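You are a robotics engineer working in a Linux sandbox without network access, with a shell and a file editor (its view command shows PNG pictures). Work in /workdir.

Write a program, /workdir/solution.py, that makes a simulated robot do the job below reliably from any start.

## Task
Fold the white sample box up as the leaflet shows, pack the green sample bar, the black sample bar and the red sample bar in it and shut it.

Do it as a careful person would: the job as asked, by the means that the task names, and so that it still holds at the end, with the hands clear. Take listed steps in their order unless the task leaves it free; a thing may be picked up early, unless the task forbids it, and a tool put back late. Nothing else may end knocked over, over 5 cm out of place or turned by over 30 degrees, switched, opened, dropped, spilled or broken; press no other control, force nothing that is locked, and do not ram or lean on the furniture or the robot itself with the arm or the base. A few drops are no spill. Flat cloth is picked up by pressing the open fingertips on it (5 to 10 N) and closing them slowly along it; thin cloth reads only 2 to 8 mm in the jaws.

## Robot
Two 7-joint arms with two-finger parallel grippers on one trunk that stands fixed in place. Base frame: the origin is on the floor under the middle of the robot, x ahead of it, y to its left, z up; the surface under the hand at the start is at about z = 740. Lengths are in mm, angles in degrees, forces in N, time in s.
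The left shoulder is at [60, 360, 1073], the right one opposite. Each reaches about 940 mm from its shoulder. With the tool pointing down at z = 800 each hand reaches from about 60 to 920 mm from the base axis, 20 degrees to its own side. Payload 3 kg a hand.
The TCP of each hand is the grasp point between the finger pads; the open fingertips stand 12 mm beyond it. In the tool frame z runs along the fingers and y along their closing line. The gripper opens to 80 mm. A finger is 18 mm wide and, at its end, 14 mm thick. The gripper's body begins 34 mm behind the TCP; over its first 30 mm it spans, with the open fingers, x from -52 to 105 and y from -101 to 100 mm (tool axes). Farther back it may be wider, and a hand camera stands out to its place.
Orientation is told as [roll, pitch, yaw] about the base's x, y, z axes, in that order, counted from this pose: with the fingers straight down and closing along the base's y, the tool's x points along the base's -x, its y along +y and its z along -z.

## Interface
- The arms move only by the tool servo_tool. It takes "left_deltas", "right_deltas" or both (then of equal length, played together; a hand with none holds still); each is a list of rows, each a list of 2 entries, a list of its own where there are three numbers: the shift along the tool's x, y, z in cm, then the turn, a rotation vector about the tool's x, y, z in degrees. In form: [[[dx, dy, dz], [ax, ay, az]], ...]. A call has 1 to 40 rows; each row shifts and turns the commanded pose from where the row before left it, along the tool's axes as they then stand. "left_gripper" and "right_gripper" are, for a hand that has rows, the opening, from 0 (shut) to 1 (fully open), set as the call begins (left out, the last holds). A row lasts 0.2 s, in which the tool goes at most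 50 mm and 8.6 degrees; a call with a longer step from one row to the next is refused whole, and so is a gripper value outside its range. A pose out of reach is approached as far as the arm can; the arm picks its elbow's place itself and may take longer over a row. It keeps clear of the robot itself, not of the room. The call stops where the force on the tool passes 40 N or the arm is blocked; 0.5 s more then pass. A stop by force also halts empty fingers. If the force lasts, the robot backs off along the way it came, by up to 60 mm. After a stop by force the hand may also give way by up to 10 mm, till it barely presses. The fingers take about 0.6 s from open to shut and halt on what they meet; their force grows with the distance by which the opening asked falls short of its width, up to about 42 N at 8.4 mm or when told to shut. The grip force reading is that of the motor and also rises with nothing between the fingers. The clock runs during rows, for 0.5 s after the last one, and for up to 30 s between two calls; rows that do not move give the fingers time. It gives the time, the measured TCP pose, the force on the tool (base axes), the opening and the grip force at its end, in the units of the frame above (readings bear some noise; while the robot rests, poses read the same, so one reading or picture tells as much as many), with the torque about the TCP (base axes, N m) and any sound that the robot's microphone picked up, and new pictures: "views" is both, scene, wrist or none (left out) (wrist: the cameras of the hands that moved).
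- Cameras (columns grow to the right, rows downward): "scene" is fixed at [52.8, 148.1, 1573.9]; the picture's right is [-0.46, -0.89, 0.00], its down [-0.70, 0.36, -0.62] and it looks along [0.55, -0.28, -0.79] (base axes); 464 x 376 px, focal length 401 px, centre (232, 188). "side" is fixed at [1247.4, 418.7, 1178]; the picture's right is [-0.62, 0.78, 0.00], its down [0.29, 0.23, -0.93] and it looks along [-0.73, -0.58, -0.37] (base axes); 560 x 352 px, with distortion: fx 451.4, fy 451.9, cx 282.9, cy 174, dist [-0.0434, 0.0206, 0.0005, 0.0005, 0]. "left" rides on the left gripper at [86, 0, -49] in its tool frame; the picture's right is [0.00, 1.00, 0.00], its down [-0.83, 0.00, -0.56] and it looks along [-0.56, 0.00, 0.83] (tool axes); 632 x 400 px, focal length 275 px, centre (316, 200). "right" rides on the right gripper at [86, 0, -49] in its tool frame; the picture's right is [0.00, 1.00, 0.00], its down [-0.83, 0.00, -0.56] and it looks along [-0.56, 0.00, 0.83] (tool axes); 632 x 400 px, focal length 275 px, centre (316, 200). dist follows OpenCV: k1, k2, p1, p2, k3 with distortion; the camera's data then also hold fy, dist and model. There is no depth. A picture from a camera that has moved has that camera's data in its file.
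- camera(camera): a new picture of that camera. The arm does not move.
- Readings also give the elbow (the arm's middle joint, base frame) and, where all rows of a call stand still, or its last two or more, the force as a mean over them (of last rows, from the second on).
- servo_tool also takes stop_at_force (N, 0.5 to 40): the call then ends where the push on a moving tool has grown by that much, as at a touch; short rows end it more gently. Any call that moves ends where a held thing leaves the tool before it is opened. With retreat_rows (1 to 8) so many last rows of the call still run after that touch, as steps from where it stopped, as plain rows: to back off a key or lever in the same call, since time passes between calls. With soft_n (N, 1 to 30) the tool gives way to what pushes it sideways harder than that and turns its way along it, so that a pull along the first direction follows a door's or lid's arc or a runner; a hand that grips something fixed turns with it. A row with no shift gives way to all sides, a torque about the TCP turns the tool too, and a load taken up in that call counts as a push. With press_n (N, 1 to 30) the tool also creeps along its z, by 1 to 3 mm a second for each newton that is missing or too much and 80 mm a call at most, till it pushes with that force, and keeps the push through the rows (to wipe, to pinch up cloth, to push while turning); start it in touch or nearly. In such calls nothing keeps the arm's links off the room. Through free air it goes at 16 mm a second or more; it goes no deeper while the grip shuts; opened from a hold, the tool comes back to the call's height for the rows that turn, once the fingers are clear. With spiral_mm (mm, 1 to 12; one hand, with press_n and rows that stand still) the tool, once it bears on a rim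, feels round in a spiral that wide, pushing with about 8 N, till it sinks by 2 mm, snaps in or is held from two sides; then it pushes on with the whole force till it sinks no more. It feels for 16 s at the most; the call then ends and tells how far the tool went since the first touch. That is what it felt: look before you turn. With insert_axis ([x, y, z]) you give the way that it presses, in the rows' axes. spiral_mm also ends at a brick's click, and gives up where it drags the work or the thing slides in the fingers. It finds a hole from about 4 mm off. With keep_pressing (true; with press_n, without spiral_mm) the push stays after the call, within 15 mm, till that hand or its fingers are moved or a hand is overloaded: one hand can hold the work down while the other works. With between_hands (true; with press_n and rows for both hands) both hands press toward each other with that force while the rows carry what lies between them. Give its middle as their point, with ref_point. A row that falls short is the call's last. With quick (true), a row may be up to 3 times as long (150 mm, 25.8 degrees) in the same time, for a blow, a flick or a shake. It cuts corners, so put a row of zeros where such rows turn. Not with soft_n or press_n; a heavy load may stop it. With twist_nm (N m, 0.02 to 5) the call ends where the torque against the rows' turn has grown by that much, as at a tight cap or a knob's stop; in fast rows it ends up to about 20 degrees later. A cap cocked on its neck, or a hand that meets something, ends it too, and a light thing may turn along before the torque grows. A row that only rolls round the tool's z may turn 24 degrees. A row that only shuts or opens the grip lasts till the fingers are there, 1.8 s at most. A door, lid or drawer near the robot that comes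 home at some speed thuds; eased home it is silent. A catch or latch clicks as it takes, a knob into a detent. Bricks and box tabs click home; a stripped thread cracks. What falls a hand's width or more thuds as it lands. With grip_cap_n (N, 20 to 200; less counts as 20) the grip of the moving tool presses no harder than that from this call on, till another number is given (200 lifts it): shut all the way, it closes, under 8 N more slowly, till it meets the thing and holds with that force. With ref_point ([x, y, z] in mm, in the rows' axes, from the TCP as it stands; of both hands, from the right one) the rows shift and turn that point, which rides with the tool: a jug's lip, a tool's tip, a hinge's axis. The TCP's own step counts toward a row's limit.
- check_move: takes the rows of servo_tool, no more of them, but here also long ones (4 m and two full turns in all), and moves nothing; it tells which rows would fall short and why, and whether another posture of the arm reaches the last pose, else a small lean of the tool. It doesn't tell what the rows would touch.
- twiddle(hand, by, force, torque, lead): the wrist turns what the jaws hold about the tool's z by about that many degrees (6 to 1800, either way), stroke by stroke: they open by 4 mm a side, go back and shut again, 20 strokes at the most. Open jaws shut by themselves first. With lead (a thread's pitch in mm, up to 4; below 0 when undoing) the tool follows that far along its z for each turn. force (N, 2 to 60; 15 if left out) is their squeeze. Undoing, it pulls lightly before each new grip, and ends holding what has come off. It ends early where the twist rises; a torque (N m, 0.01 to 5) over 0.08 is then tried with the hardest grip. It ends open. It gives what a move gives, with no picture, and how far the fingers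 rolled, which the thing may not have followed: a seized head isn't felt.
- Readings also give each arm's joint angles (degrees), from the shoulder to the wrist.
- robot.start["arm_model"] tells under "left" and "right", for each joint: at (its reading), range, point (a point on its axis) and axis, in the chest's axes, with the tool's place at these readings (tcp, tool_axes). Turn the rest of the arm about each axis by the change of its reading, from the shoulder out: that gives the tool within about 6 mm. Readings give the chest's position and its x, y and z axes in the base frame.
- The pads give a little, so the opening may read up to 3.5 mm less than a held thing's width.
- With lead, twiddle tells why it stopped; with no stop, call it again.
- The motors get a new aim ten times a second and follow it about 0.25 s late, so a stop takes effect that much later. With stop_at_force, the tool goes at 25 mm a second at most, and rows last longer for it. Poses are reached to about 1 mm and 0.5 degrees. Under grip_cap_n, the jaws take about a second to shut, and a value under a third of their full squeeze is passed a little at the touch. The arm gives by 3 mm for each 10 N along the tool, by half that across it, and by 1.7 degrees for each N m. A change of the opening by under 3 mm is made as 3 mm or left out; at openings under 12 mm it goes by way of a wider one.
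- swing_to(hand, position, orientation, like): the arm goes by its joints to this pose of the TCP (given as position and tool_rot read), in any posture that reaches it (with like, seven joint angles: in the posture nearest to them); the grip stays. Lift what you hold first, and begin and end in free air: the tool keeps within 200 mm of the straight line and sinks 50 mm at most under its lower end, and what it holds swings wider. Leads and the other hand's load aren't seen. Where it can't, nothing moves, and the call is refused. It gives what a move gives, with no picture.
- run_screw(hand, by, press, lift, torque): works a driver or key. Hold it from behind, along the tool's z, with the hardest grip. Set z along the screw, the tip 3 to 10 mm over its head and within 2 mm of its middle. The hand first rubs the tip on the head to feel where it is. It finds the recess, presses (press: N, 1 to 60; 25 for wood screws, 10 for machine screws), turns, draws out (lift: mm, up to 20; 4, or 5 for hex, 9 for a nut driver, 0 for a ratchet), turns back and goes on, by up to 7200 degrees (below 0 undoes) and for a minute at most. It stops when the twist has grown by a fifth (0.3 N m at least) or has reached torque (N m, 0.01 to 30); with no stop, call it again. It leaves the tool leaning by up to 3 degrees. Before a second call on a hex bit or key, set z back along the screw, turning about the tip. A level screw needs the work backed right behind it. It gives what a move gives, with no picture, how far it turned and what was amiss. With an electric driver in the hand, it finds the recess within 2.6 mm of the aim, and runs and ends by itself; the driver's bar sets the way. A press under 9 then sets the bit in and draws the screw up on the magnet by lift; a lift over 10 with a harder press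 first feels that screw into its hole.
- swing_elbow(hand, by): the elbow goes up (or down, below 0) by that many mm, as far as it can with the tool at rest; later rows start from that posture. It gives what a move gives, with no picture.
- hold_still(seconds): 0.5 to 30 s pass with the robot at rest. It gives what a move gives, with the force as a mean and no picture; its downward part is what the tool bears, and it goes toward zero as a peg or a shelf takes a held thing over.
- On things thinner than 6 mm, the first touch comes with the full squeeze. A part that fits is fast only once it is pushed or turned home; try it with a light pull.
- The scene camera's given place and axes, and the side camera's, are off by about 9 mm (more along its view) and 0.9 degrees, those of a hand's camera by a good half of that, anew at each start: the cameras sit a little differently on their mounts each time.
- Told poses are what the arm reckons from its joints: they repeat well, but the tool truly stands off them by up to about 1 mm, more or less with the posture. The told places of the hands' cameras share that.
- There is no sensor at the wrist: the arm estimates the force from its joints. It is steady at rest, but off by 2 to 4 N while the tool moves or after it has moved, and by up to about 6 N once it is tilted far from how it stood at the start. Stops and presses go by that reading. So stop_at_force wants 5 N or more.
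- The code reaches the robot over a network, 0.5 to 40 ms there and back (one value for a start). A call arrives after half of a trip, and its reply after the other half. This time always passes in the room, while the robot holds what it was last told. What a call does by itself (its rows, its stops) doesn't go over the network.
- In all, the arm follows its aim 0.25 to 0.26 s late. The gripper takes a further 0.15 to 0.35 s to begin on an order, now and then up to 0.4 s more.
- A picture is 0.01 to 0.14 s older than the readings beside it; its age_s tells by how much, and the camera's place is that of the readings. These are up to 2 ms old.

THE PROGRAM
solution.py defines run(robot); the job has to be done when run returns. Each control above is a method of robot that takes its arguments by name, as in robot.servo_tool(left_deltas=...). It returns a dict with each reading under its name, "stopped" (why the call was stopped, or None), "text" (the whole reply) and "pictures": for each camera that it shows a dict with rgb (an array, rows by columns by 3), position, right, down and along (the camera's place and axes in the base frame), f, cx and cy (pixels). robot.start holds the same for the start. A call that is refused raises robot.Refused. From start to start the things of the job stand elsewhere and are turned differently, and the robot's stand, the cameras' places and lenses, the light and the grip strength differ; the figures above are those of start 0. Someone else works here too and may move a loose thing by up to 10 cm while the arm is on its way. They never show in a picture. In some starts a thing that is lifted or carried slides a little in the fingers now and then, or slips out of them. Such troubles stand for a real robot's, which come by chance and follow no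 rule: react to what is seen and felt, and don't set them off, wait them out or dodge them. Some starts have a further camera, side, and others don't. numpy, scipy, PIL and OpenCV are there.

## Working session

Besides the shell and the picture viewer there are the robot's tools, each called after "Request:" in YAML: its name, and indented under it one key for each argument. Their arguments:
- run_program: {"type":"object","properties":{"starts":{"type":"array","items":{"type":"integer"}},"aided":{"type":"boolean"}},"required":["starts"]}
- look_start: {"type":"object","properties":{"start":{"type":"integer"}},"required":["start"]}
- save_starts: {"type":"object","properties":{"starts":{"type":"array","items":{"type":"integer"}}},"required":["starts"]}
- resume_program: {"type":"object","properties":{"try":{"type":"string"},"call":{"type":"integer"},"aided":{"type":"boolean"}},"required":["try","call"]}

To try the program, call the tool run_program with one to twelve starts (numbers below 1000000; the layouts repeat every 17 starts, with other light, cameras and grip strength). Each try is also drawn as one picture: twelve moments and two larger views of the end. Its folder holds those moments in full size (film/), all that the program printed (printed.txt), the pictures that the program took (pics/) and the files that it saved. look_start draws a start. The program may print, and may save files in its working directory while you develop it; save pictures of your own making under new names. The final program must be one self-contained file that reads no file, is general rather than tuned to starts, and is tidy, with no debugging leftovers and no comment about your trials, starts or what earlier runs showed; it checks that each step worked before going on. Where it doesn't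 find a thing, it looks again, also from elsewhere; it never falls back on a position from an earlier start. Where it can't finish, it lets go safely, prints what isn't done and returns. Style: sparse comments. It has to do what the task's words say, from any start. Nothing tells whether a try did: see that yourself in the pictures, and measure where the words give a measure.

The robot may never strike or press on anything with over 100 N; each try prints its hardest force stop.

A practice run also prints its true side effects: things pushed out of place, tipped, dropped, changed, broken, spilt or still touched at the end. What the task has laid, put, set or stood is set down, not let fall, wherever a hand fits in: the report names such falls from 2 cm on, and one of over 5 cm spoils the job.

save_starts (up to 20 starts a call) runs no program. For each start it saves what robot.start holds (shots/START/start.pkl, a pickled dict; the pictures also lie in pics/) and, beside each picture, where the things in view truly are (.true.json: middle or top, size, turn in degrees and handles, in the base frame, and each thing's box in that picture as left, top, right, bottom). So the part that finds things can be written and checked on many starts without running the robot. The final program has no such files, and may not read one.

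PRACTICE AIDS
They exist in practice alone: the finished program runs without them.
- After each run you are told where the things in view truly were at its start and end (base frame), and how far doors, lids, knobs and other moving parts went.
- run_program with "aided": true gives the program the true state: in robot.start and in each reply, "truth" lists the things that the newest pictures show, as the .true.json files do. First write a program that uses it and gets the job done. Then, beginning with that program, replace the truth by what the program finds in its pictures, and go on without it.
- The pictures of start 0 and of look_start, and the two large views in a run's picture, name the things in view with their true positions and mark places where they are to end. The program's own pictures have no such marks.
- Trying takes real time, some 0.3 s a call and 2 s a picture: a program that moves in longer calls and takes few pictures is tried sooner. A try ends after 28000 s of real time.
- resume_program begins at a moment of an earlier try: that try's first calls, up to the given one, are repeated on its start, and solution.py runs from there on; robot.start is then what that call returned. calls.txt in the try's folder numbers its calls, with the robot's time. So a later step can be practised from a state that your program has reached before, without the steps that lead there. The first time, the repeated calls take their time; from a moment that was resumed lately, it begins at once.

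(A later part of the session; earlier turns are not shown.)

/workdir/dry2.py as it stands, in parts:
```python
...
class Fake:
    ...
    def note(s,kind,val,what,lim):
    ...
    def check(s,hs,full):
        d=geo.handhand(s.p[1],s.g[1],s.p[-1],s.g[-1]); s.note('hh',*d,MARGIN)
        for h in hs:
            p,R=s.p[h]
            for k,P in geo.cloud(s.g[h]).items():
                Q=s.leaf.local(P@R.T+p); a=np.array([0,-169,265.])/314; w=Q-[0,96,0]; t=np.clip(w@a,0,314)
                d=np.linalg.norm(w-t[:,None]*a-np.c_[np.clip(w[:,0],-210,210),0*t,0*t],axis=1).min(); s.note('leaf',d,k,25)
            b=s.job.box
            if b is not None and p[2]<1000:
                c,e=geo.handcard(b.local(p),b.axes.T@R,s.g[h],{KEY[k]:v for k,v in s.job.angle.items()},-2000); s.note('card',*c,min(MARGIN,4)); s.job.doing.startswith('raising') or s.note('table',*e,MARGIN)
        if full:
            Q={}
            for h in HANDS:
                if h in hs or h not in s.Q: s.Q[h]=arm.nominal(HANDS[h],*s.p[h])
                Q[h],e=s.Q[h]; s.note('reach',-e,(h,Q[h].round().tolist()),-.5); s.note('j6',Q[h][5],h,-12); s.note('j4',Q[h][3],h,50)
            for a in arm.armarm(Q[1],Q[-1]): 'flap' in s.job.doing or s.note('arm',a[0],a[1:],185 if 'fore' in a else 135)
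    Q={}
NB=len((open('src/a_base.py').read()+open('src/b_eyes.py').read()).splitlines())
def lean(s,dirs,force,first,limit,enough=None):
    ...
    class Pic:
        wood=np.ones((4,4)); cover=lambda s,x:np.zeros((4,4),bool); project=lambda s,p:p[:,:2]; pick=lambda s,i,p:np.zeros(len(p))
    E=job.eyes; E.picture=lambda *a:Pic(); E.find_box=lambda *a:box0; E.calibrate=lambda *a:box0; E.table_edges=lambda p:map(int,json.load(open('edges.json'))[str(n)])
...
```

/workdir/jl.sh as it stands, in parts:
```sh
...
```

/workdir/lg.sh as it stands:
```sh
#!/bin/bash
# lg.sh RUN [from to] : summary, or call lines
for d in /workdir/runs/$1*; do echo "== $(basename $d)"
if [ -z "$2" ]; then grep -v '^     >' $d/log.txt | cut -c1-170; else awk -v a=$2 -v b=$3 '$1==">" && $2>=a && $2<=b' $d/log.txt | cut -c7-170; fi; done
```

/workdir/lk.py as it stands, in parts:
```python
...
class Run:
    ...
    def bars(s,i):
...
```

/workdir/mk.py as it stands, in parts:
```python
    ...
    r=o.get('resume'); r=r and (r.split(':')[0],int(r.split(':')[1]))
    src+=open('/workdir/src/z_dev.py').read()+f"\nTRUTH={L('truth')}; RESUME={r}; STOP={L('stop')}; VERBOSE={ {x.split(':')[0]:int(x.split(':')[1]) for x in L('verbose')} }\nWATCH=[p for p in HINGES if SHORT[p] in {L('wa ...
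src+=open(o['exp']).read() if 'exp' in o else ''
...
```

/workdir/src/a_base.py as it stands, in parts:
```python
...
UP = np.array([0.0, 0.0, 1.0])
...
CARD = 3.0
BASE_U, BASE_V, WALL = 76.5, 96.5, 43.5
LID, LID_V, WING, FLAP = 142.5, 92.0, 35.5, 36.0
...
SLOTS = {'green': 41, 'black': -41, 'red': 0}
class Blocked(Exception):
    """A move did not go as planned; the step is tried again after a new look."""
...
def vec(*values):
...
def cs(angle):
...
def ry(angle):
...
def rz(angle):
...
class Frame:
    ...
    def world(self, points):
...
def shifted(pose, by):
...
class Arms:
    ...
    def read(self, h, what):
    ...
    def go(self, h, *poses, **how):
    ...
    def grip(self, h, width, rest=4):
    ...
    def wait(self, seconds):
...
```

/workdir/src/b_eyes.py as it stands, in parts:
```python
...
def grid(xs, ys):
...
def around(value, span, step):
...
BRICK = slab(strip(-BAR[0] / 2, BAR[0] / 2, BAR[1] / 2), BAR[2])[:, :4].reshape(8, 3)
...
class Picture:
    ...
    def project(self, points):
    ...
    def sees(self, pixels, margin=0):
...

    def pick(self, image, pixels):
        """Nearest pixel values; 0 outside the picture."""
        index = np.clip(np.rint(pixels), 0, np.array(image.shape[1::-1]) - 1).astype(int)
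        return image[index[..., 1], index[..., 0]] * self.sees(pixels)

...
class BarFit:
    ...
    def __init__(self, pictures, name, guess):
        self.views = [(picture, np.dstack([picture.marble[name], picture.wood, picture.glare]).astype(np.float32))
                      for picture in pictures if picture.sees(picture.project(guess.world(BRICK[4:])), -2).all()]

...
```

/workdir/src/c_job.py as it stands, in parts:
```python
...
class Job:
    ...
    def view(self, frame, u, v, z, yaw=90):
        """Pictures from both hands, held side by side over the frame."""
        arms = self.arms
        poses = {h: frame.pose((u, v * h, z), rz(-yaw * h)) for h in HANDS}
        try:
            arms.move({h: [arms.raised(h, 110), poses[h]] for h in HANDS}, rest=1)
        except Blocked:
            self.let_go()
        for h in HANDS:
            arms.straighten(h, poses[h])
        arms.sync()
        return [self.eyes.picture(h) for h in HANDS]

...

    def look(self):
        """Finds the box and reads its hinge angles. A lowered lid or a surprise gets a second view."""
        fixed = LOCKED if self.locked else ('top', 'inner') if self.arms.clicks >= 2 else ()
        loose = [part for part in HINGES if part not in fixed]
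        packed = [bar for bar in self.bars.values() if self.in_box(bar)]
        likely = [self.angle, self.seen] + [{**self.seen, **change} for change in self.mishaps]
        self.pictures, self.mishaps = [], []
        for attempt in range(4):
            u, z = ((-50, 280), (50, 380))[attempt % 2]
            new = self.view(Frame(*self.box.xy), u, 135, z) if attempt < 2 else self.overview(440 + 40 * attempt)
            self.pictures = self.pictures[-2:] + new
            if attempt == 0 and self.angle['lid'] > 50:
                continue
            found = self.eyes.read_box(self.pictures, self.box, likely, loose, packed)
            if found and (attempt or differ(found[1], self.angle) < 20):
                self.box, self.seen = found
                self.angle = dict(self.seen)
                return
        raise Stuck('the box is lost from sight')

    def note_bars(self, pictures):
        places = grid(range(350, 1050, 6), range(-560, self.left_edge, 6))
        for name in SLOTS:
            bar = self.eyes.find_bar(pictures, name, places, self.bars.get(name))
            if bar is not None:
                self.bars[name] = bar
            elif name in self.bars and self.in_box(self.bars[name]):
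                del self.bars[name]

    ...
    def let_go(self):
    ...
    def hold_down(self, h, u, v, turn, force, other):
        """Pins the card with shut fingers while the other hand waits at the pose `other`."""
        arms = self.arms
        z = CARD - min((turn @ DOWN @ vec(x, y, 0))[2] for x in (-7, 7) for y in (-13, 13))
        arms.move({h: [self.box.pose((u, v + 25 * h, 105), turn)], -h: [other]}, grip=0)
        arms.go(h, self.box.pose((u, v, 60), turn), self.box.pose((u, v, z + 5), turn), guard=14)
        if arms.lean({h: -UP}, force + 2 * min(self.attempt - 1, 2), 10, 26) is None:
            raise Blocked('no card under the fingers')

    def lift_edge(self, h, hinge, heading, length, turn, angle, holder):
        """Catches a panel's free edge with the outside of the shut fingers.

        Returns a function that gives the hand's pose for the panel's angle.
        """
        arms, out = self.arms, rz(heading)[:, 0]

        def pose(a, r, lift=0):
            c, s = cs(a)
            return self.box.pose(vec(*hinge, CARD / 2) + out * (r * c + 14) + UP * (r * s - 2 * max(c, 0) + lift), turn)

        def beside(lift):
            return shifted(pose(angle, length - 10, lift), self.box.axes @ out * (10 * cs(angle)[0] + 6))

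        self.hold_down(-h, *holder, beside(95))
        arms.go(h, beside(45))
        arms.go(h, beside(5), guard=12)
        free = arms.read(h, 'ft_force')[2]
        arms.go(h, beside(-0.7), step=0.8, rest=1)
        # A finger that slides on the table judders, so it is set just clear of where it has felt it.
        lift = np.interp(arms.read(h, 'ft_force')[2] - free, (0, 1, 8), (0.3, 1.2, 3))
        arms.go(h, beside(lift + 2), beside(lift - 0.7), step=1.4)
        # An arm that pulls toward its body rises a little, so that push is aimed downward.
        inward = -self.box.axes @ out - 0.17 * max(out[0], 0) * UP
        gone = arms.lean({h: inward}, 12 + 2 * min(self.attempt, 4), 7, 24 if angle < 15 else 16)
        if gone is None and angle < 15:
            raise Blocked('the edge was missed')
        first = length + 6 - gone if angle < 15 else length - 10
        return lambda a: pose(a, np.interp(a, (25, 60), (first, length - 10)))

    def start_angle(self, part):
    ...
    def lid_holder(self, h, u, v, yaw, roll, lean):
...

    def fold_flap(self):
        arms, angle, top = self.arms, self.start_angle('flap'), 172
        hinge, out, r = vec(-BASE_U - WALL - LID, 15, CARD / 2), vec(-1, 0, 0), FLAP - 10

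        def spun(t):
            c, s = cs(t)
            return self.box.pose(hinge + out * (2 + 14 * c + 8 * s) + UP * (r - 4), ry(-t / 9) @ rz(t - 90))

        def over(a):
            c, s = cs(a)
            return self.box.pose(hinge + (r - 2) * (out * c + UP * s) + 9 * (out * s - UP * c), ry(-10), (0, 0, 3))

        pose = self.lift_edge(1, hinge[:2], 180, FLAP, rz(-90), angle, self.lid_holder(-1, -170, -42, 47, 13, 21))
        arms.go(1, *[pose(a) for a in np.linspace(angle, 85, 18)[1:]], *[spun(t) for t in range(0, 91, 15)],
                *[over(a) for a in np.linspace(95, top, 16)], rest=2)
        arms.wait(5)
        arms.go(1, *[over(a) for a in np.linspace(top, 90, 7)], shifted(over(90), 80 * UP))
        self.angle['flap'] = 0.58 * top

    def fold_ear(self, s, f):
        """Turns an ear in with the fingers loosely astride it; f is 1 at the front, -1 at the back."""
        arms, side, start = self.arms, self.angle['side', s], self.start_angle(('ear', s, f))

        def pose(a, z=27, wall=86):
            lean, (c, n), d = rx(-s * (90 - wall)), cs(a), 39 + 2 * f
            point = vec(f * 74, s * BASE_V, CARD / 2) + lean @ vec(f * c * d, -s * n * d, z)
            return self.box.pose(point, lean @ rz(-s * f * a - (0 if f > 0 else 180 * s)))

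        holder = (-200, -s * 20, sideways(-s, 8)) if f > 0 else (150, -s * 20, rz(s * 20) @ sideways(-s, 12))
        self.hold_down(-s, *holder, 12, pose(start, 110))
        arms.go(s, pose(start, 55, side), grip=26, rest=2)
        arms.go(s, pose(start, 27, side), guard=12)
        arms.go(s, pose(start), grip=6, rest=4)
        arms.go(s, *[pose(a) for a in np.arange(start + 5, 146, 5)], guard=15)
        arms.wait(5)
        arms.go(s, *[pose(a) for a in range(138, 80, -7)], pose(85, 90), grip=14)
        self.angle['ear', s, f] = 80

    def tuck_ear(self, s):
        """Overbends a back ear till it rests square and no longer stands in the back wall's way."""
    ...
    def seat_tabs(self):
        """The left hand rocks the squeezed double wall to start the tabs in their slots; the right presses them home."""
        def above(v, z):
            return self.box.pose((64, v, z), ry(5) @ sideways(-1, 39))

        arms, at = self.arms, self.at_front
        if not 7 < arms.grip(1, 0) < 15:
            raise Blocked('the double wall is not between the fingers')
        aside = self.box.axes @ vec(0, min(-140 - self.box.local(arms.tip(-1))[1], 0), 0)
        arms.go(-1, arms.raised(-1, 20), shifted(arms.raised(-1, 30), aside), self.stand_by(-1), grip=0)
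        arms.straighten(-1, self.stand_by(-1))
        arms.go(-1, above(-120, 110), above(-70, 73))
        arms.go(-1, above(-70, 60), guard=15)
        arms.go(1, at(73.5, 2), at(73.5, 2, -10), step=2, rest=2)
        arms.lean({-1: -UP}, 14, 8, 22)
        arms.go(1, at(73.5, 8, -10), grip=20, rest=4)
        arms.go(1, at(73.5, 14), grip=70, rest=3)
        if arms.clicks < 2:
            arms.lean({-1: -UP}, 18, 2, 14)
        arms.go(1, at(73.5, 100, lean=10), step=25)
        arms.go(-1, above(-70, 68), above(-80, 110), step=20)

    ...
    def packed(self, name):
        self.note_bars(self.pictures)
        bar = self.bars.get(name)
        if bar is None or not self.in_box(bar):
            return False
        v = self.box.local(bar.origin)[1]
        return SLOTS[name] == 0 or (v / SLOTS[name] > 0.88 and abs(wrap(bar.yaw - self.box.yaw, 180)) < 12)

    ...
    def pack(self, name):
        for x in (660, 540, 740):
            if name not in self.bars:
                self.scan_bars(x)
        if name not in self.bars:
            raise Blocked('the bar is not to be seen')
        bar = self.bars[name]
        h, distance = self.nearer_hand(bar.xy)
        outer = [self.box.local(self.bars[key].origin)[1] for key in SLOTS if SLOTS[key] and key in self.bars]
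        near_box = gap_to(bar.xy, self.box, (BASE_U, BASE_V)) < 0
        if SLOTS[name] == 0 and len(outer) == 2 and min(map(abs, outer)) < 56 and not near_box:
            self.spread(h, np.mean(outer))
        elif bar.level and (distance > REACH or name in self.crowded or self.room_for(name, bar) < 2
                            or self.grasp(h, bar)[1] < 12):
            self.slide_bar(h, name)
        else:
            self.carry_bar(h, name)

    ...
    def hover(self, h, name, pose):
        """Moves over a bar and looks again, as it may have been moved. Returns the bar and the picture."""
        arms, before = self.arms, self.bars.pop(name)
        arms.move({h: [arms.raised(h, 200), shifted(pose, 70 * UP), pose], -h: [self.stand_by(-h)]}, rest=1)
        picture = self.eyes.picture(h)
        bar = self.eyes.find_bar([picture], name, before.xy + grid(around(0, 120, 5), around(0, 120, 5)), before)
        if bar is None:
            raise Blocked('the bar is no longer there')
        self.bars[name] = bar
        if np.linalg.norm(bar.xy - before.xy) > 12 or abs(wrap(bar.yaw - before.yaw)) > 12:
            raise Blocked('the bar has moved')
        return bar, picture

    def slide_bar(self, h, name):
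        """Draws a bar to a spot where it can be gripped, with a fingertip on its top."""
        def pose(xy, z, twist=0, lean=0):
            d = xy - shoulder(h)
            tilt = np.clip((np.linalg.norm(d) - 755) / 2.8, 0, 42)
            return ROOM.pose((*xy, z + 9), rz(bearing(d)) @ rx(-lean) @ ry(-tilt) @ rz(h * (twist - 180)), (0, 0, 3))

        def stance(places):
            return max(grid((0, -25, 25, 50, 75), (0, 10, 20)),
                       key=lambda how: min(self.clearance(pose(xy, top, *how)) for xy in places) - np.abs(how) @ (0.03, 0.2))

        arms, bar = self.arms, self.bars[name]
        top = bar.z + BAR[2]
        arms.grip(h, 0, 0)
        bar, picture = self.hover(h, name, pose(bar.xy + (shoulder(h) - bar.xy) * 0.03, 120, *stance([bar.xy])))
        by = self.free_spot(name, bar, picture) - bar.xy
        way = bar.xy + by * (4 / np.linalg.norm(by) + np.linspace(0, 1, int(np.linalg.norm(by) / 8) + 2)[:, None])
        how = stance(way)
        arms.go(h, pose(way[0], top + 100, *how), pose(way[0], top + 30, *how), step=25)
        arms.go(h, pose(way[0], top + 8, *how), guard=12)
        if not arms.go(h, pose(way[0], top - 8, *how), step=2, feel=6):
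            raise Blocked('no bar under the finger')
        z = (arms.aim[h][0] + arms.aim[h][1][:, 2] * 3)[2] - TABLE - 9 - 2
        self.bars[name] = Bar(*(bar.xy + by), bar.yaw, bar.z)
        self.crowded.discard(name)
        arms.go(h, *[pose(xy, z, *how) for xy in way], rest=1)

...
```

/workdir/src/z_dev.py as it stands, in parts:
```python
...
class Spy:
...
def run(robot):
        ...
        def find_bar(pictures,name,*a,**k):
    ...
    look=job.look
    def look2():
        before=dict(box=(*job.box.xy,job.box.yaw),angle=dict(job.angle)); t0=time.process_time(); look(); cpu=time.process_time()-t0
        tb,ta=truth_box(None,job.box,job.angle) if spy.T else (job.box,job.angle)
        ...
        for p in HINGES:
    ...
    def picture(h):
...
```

View /workdir/v/a.png

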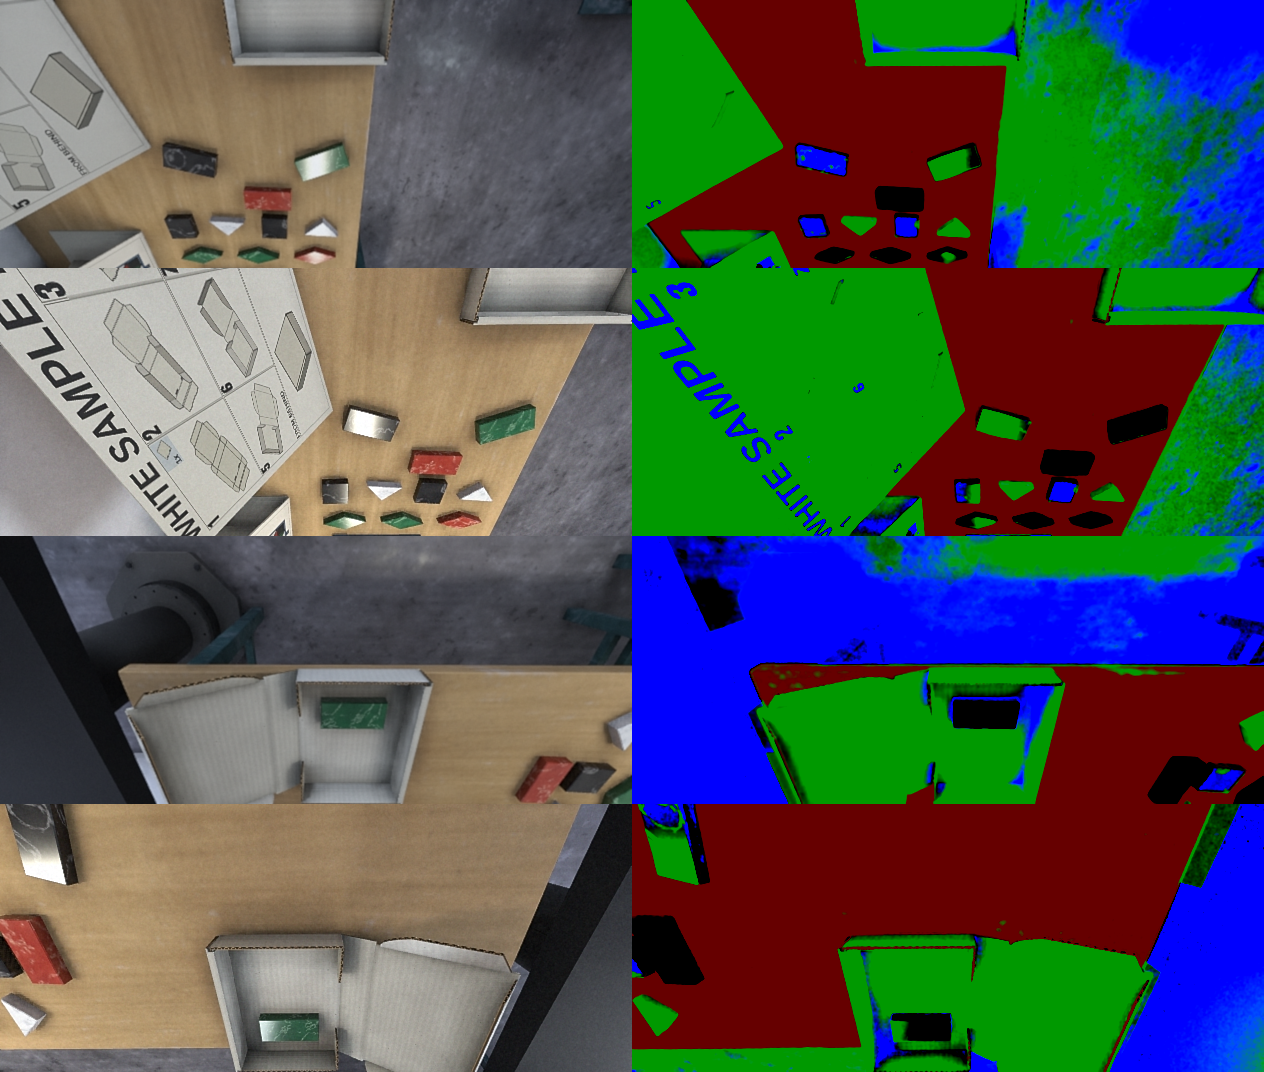

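```bash
cd /workdir && python - <<'P'
s=open('src/c_job.py').read()
def rep(a,b,n=1):
    global s
    assert s.count(a)>=1,a
    s=s.replace(a,b) if n==0 else s.replace(a,b,n)
# bars
rep(s[s.index('    def note_bars(self, pictures):'):s.index('    # Steps')],'''    def note_bar(self, pictures, name, places=None):
        """Finds a bar at one of the places, or else round where it was last seen; forgets it if it isn't there."""
        known = self.bars.pop(name, None)
        if places is None:
            places = known.xy + grid(around(0, 120, 5), around(0, 120, 5))
        bar = self.eyes.find_bar(pictures, name, places, known)
        if bar is not None:
            self.bars[name] = bar
        return bar

    def scan_bars(self, x=660):
        pictures = self.view(Frame(x, self.left_edge - 230), 0, 150, 380, 0)
        for name in SLOTS:
            if name not in self.bars or any(picture.shows(self.bars[name]) for picture in pictures):
                self.note_bar(pictures + self.pictures, name, grid(range(350, 1050, 6), range(-560, self.left_edge, 6)))
        return pictures

''')
rep('''        self.note_bars(self.pictures)
        bar = self.bars.get(name)
''','''        for key, bar in list(self.bars.items()):
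            if any(picture.shows(bar) for picture in self.pictures):
                self.note_bar(self.pictures, key)
        bar = self.bars.get(name)
''')
rep('''        for x in (660, 540, 740):
            if name not in self.bars:
                self.scan_bars(x)
        if name not in self.bars:
            raise Blocked('the bar is not to be seen')
''','''        if name not in self.bars:
            for x in (660, 540, 740):
                self.scan_bars(x)
                if name in self.bars:
                    return
            raise Blocked('the bar is not to be seen')
''')
rep('''        arms, before = self.arms, self.bars.pop(name)
''','''        arms, before = self.arms, self.bars[name]
''')
rep('''        bar = self.eyes.find_bar([picture], name, before.xy + grid(around(0, 120, 5), around(0, 120, 5)), before)
''','''        bar = self.note_bar([picture], name)
''')
rep('''        self.bars[name] = bar
        if np.linalg.norm(bar.xy - before.xy)''','''        if np.linalg.norm(bar.xy - before.xy)''')
# edge lift radius
rep("np.interp(a, (25, 60), (first, length - 10))","np.interp(a, (50, 85), (first, length - 10))")
# gentle holder
rep("force + 2 * min(self.attempt - 1, 2), 10, 26)","force + 2 * min(self.attempt - 1, 2), 7, 26)")
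# second view after a mishap
rep("    def look(self):\n","    def look(self, doubt=False):\n")
rep("A lowered lid or a surprise gets a second view.","Doubt or a surprise gets a second view.")
rep("if attempt == 0 and self.angle['lid'] > 50:","if attempt == 0 and (doubt or self.angle['lid'] > 50):")
rep('''                self.let_go()
            self.look()
''','''                self.let_go()
                self.look(doubt=True)
            else:
                self.look()
''')
rep('''        arms.go(s, *[pose(a) for a in np.arange(start + 5, 146, 5)], guard=15)
''','''        self.angle['ear', s, f] = 80
        arms.go(s, *[pose(a) for a in np.arange(start + 5, 146, 5)], guard=15)
''')
rep('''pose(85, 90), grip=14)
        self.angle['ear', s, f] = 80
''','''pose(85, 90), grip=14)
''')
# regrip
rep('''        if not 7 < arms.grip(1, 0) < 15:
            raise Blocked('the double wall''','''        if arms.grip(1, 0) > 12:
            arms.go(1, at(73.5, 12), grip=28, rest=3)
            arms.grip(1, 0, 6)
        if not 7 < arms.read(1, 'grip_width') < 14:
            raise Blocked('the double wall''')
# flap by the nearer hand
rep(s[s.index('    def fold_flap(self):'):s.index('    def fold_ear(self')],'''    def fold_flap(self):
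        arms, angle, top, h = self.arms, self.start_angle('flap'), 172, 1 if self.box.xy[1] < 25 else -1
        hinge, out, r = vec(-BASE_U - WALL - LID, 15 * h, CARD / 2), vec(-1, 0, 0), FLAP - 10

        def spun(t):
            c, s = cs(t)
            return self.box.pose(hinge + out * (2 + 14 * c + 8 * s) + UP * (r - 4), ry(-t / 9) @ rz(h * (t - 90)))

        def over(a):
            c, s = cs(a)
            return self.box.pose(hinge + (r - 2) * (out * c + UP * s) + 9 * (out * s - UP * c), ry(-10), (0, 0, 3))

        pose = self.lift_edge(h, hinge[:2], 180, FLAP, rz(-90 * h), angle, self.lid_holder(-h, -170, -42, 47, 13, 21))
        arms.go(h, *[pose(a) for a in np.linspace(angle, 85, 18)[1:]], *[spun(t) for t in range(0, 91, 15)],
                *[over(a) for a in np.linspace(95, top, 16)], rest=2)
        arms.wait(5)
        arms.go(h, *[over(a) for a in np.linspace(top, 90, 7)], shifted(over(90), 80 * UP))
        self.angle['flap'] = 0.58 * top

''')
open('src/c_job.py','w').write(s)
s=open('src/b_eyes.py').read()
rep('''    def pick(self, image, pixels):''','''    def shows(self, bar):
        return self.sees(self.project(bar.world(BRICK[4:])), -2).all()

    def pick(self, image, pixels):''')
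rep("for picture in pictures if picture.sees(picture.project(guess.world(BRICK[4:])), -2).all()]","for picture in pictures if picture.shows(guess)]")
open('src/b_eyes.py','w').write(s)
s=open('src/z_dev.py').read()
rep("def look2():","def look2(**k):"); rep("look(); cpu","look(**k); cpu")
open('src/z_dev.py','w').write(s)
s=open('dry2.py').read()
rep("wood=np.ones((4,4));","wood=np.ones((4,4)); shows=lambda s,b:True;")
rep("'flap' in s.job.doing or s.note('arm'","s.note('arm'")
open('dry2.py','w').write(s)
P
grep -n "lid_holder" -A1 src/c_job.py | head -4; python dry2.py 11,0,14,4 8 2>&1 | cut -c1-170
```

```text
306:    def lid_holder(self, h, u, v, yaw, roll, lean):
307-        return u, -h * v, rz(-h * yaw) @ ry(-roll) @ sideways(h, lean), 22
--
311:        self.fold_over(s, ('wing', s), (-205, s * LID_V), WING, self.lid_holder(-s, -167, -43, 38, -12, 19),
  slide green [858.  65.] [778. 105.]
  slide black [825. -67.] [775. -97.]
  slide red [ 863. -210.] [ 783. -150.]
start 11 time 690 calls 270
   ('ng up a side', 'hh') (7, ('l7-body', 'fold_over', 295))
   ('e front wall', 'card') (1, ('body-wt', 'seat_tabs', 447))
   (' up the flap', 'arm') (117, (('fore', 'l7'), 'fold_flap', 327))
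   ('he back wall', 'reach') (-2, ((1, [-34.0, -35.0, 57.0, 173.0, 89.0, 65.0, -141.0]), 'raise_back', 472))
  slide green [807.  24.] [757.  54.]
  slide black [ 825. -121.] [ 785. -131.]
  slide red [ 829. -229.] [ 809. -229.]
start 0 time 687 calls 270
   ('ng up a side', 'arm') (176, (('l7', 'fore'), 'drag', 222))
   ('ng up a side', 'hh') (7, ('l7-body', 'fold_over', 295))
   ('e front wall', 'card') (1, ('body-wt', 'seat_tabs', 447))
   (' up the flap', 'arm') (121, (('l7', 'fore'), 'fold_flap', 327))
  slide green [807. -18.] [747. -38.]
  slide black [ 840. -198.] [ 800. -198.]
start 14 time 676 calls 263
   ('ng up a side', 'hh') (7, ('l7-body', 'fold_over', 295))
   ('e front wall', 'j6') (-14, (-1, 'lift_front', 411))
   ('e front wall', 'card') (1, ('body-wt', 'seat_tabs', 447))
   (' up the flap', 'arm') (117, (('l7', 'fore'), 'fold_flap', 327))
  slide green [834. -71.] [ 774. -101.]
  slide black [ 893. -207.] [ 813. -247.]
  slide red [ 830. -381.] [ 820. -351.]
start 4 time 687 calls 270
   ('ng up a side', 'hh') (7, ('l7-body', 'fold_over', 295))
   ('e front wall', 'j6') (-16, (-1, 'lift_front', 411))
   ('e front wall', 'card') (1, ('body-wt', 'seat_tabs', 447))
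   (' up the flap', 'arm') (116, (('l7', 'fore'), 'fold_flap', 327))
```

```bash
cd /workdir && ./jl.sh 063_start0 311 322 R | cut -c1-150; ./lg.sh 063_start0 | sed -n '/green bar/,$p' | cut -c1-100; ./lg.sh 063_start5 | sed -n '/green bar/,$p' | cut -c1-100;  ./jl.sh 063_start5 340 362 R | grep -v view | cut -c1-150; ./jl.sh 063_start5 421 432 L | cut -c1-120
```

```text
312 slide_bar R[-51 -135 280] F[-2 -0 -0] g0 q[32 -7 -4 132 0 54 -62]
313 hover R[253 -136 118] F[-2 -2 -1] g0 q[15 51 4 73 -3 50 -179]
315 slide_bar R[275 -129 46] F[-2 -1 -1] g0 q[16 59 2 72 -3 35 -179]
316 slide_bar R[275 -129 25] F[-2 -1 -1] g0 q[16 62 2 70 -3 34 -179]
319 slide_bar R[275 -129 20] F[-2 -0 -1] g0 q[16 62 2 70 -3 34 -178]
320 slide_bar R[233 -129 18] F[-3 -0 0] g0 q[16 61 3 68 -4 50 -178]
321 view R[-50 -135 280] F[-1 -1 -1] g0 q[33 -7 -5 132 0 54 -62]
298 719s the green bar 1 (545,6,0)   
311 747s the green bar 2 (545,6,0)   
   ! 317 stopped in row 4 (right hand): the force on the tool passed its limit 
      left [ 516.  256. 1083.] [ 14. -14.  -1. 133.  -0.  61. -77.] [-1.  2. -1.] [-2.  2. -2.]
      right [ 818. -122.  772.] [  16.   62.    2.   70.   -3.   34. -178.] [-2. -0. -1.] [ 0. -0.  
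323 771s the black bar 1 (545,6,0)   
336 798s the black bar 2 (545,6,0)   
344 816s the red bar 1 (545,6,0)   
358 846s the red bar 2 (545,6,0)   
375 882s the lid 1 (548,5,1) bw=88 lid=76 w+=87 w-=87 ERR lf-20 w-+9 
389 914s the lid 2 (548,5,1) lid=92 ERR lf-20 w+-11 w--11 
DONE 914
325 748s the green bar 1 (545,8,-0)   
338 776s the green bar 2 (545,8,-0)   
packing the black bar: no bar under the finger
350 802s the black bar 1 (545,8,-0)   
360 822s the black bar 2 (545,8,-0)   
374 852s the black bar 3 (545,8,-0)   
382 871s the red bar 1 (545,7,-0)   
392 894s the red bar 2 (545,7,-0)   
405 922s the red bar 3 (545,7,-0)   
422 958s the lid 1 (548,7,-0) bw=88 lid=76 w+=87 w-=87  
   ! 424 stopped in row 2 (left hand): the force on the tool changed by as much
437 990s the lid 2 (549,7,-0) lid=92 ERR lf-35 
DONE 990
340 hover R[256 -123 120] F[1 -1 -3] g0 q[8 51 14 73 -14 48 -173]
342 slide_bar R[280 -112 50] F[1 -2 -2] g0 q[10 60 11 72 -15 32 -172]
343 slide_bar R[280 -112 27] F[-1 1 -4] g0 q[11 63 10 70 -16 31 -172]
344 slide_bar R[280 -112 11] F[-1 -0 -1] g0 q[11 65 10 69 -16 30 -172]
345 let_go R[280 -112 11] F[-1 -0 -1] g0 q[11 65 10 69 -16 30 -172]
346 let_go R[266 -117 59] F[-0 -1 -0] g0 q[9 56 11 78 -16 30 -171]
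347 let_go R[266 -117 201] F[-0 -2 -2] g0 q[8 42 14 80 -13 42 -173]
351 slide_bar R[-49 -135 280] F[-1 -1 -3] g0 q[19 -7 9 132 1 55 -62]
352 hover R[206 -47 121] F[-1 1 -3] g0 q[15 52 15 71 -14 57 -174]
354 slide_bar R[228 -37 50] F[0 -0 -2] g0 q[15 59 14 71 -16 42 -172]
355 slide_bar R[228 -37 27] F[-1 1 -2] g0 q[15 62 14 70 -17 40 -172]
356 slide_bar R[229 -37 20] F[-0 1 -2] g0 q[15 63 13 69 -17 40 -172]
357 slide_bar R[207 -60 18] F[-1 2 -2] g0 q[14 62 14 68 -16 51 -173]
361 carry_bar R[-50 -135 279] F[1 0 -4] g54 q[19 -7 9 133 1 54 -63]
362 hover R[205 -63 110] F[1 -0 -3] g54 q[22 51 2 71 -2 58 -31]
423 press_lid L[32 1 97] F[1 -1 2] g0 q[38 32 -4 109 3 40 32]
424 press_lid L[40 1 41] F[0 2 2] g0 q[37 39 -4 106 4 35 31]
425 press_lid L[40 1 41] F[-0 1 2] g0 q[37 39 -4 106 4 35 31]
426 press_lid L[71 -1 54] F[-2 -0 2] g0 q[36 41 -4 100 4 39 30]
427 press_lid L[71 -0 48] F[-1 1 5] g0 q[36 41 -4 100 4 38 30]
428 press_lid L[71 -0 48] F[-3 1 10] g0 q[36 41 -4 100 4 38 30]
429 press_lid L[71 -0 48] F[-5 3 13] g0 q[36 41 -4 100 4 38 30]
430 press_lid L[71 -0 48] F[-6 3 16] g0 q[36 41 -4 100 4 38 30]
431 press_lid L[71 -1 70] F[-0 0 2] g0 q[36 39 -4 101 4 40 30]
432 view L[-51 135 280] F[-0 0 1] g0 q[23 -7 3 133 0 54 -64]
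```

```bash
cd /workdir && sed -i 's/if not arms.go(h, pose(way\[0\], top - 8, \*how), step=2, feel=6):/if not arms.go(h, pose(way[0], top - 8, *how), step=1.2, feel=6):/' src/c_job.py && grep -n "step=1.2" src/c_job.py && python mk.py
```

```text
620:        if not arms.go(h, pose(way[0], top - 8, *how), step=1.2, feel=6):
```

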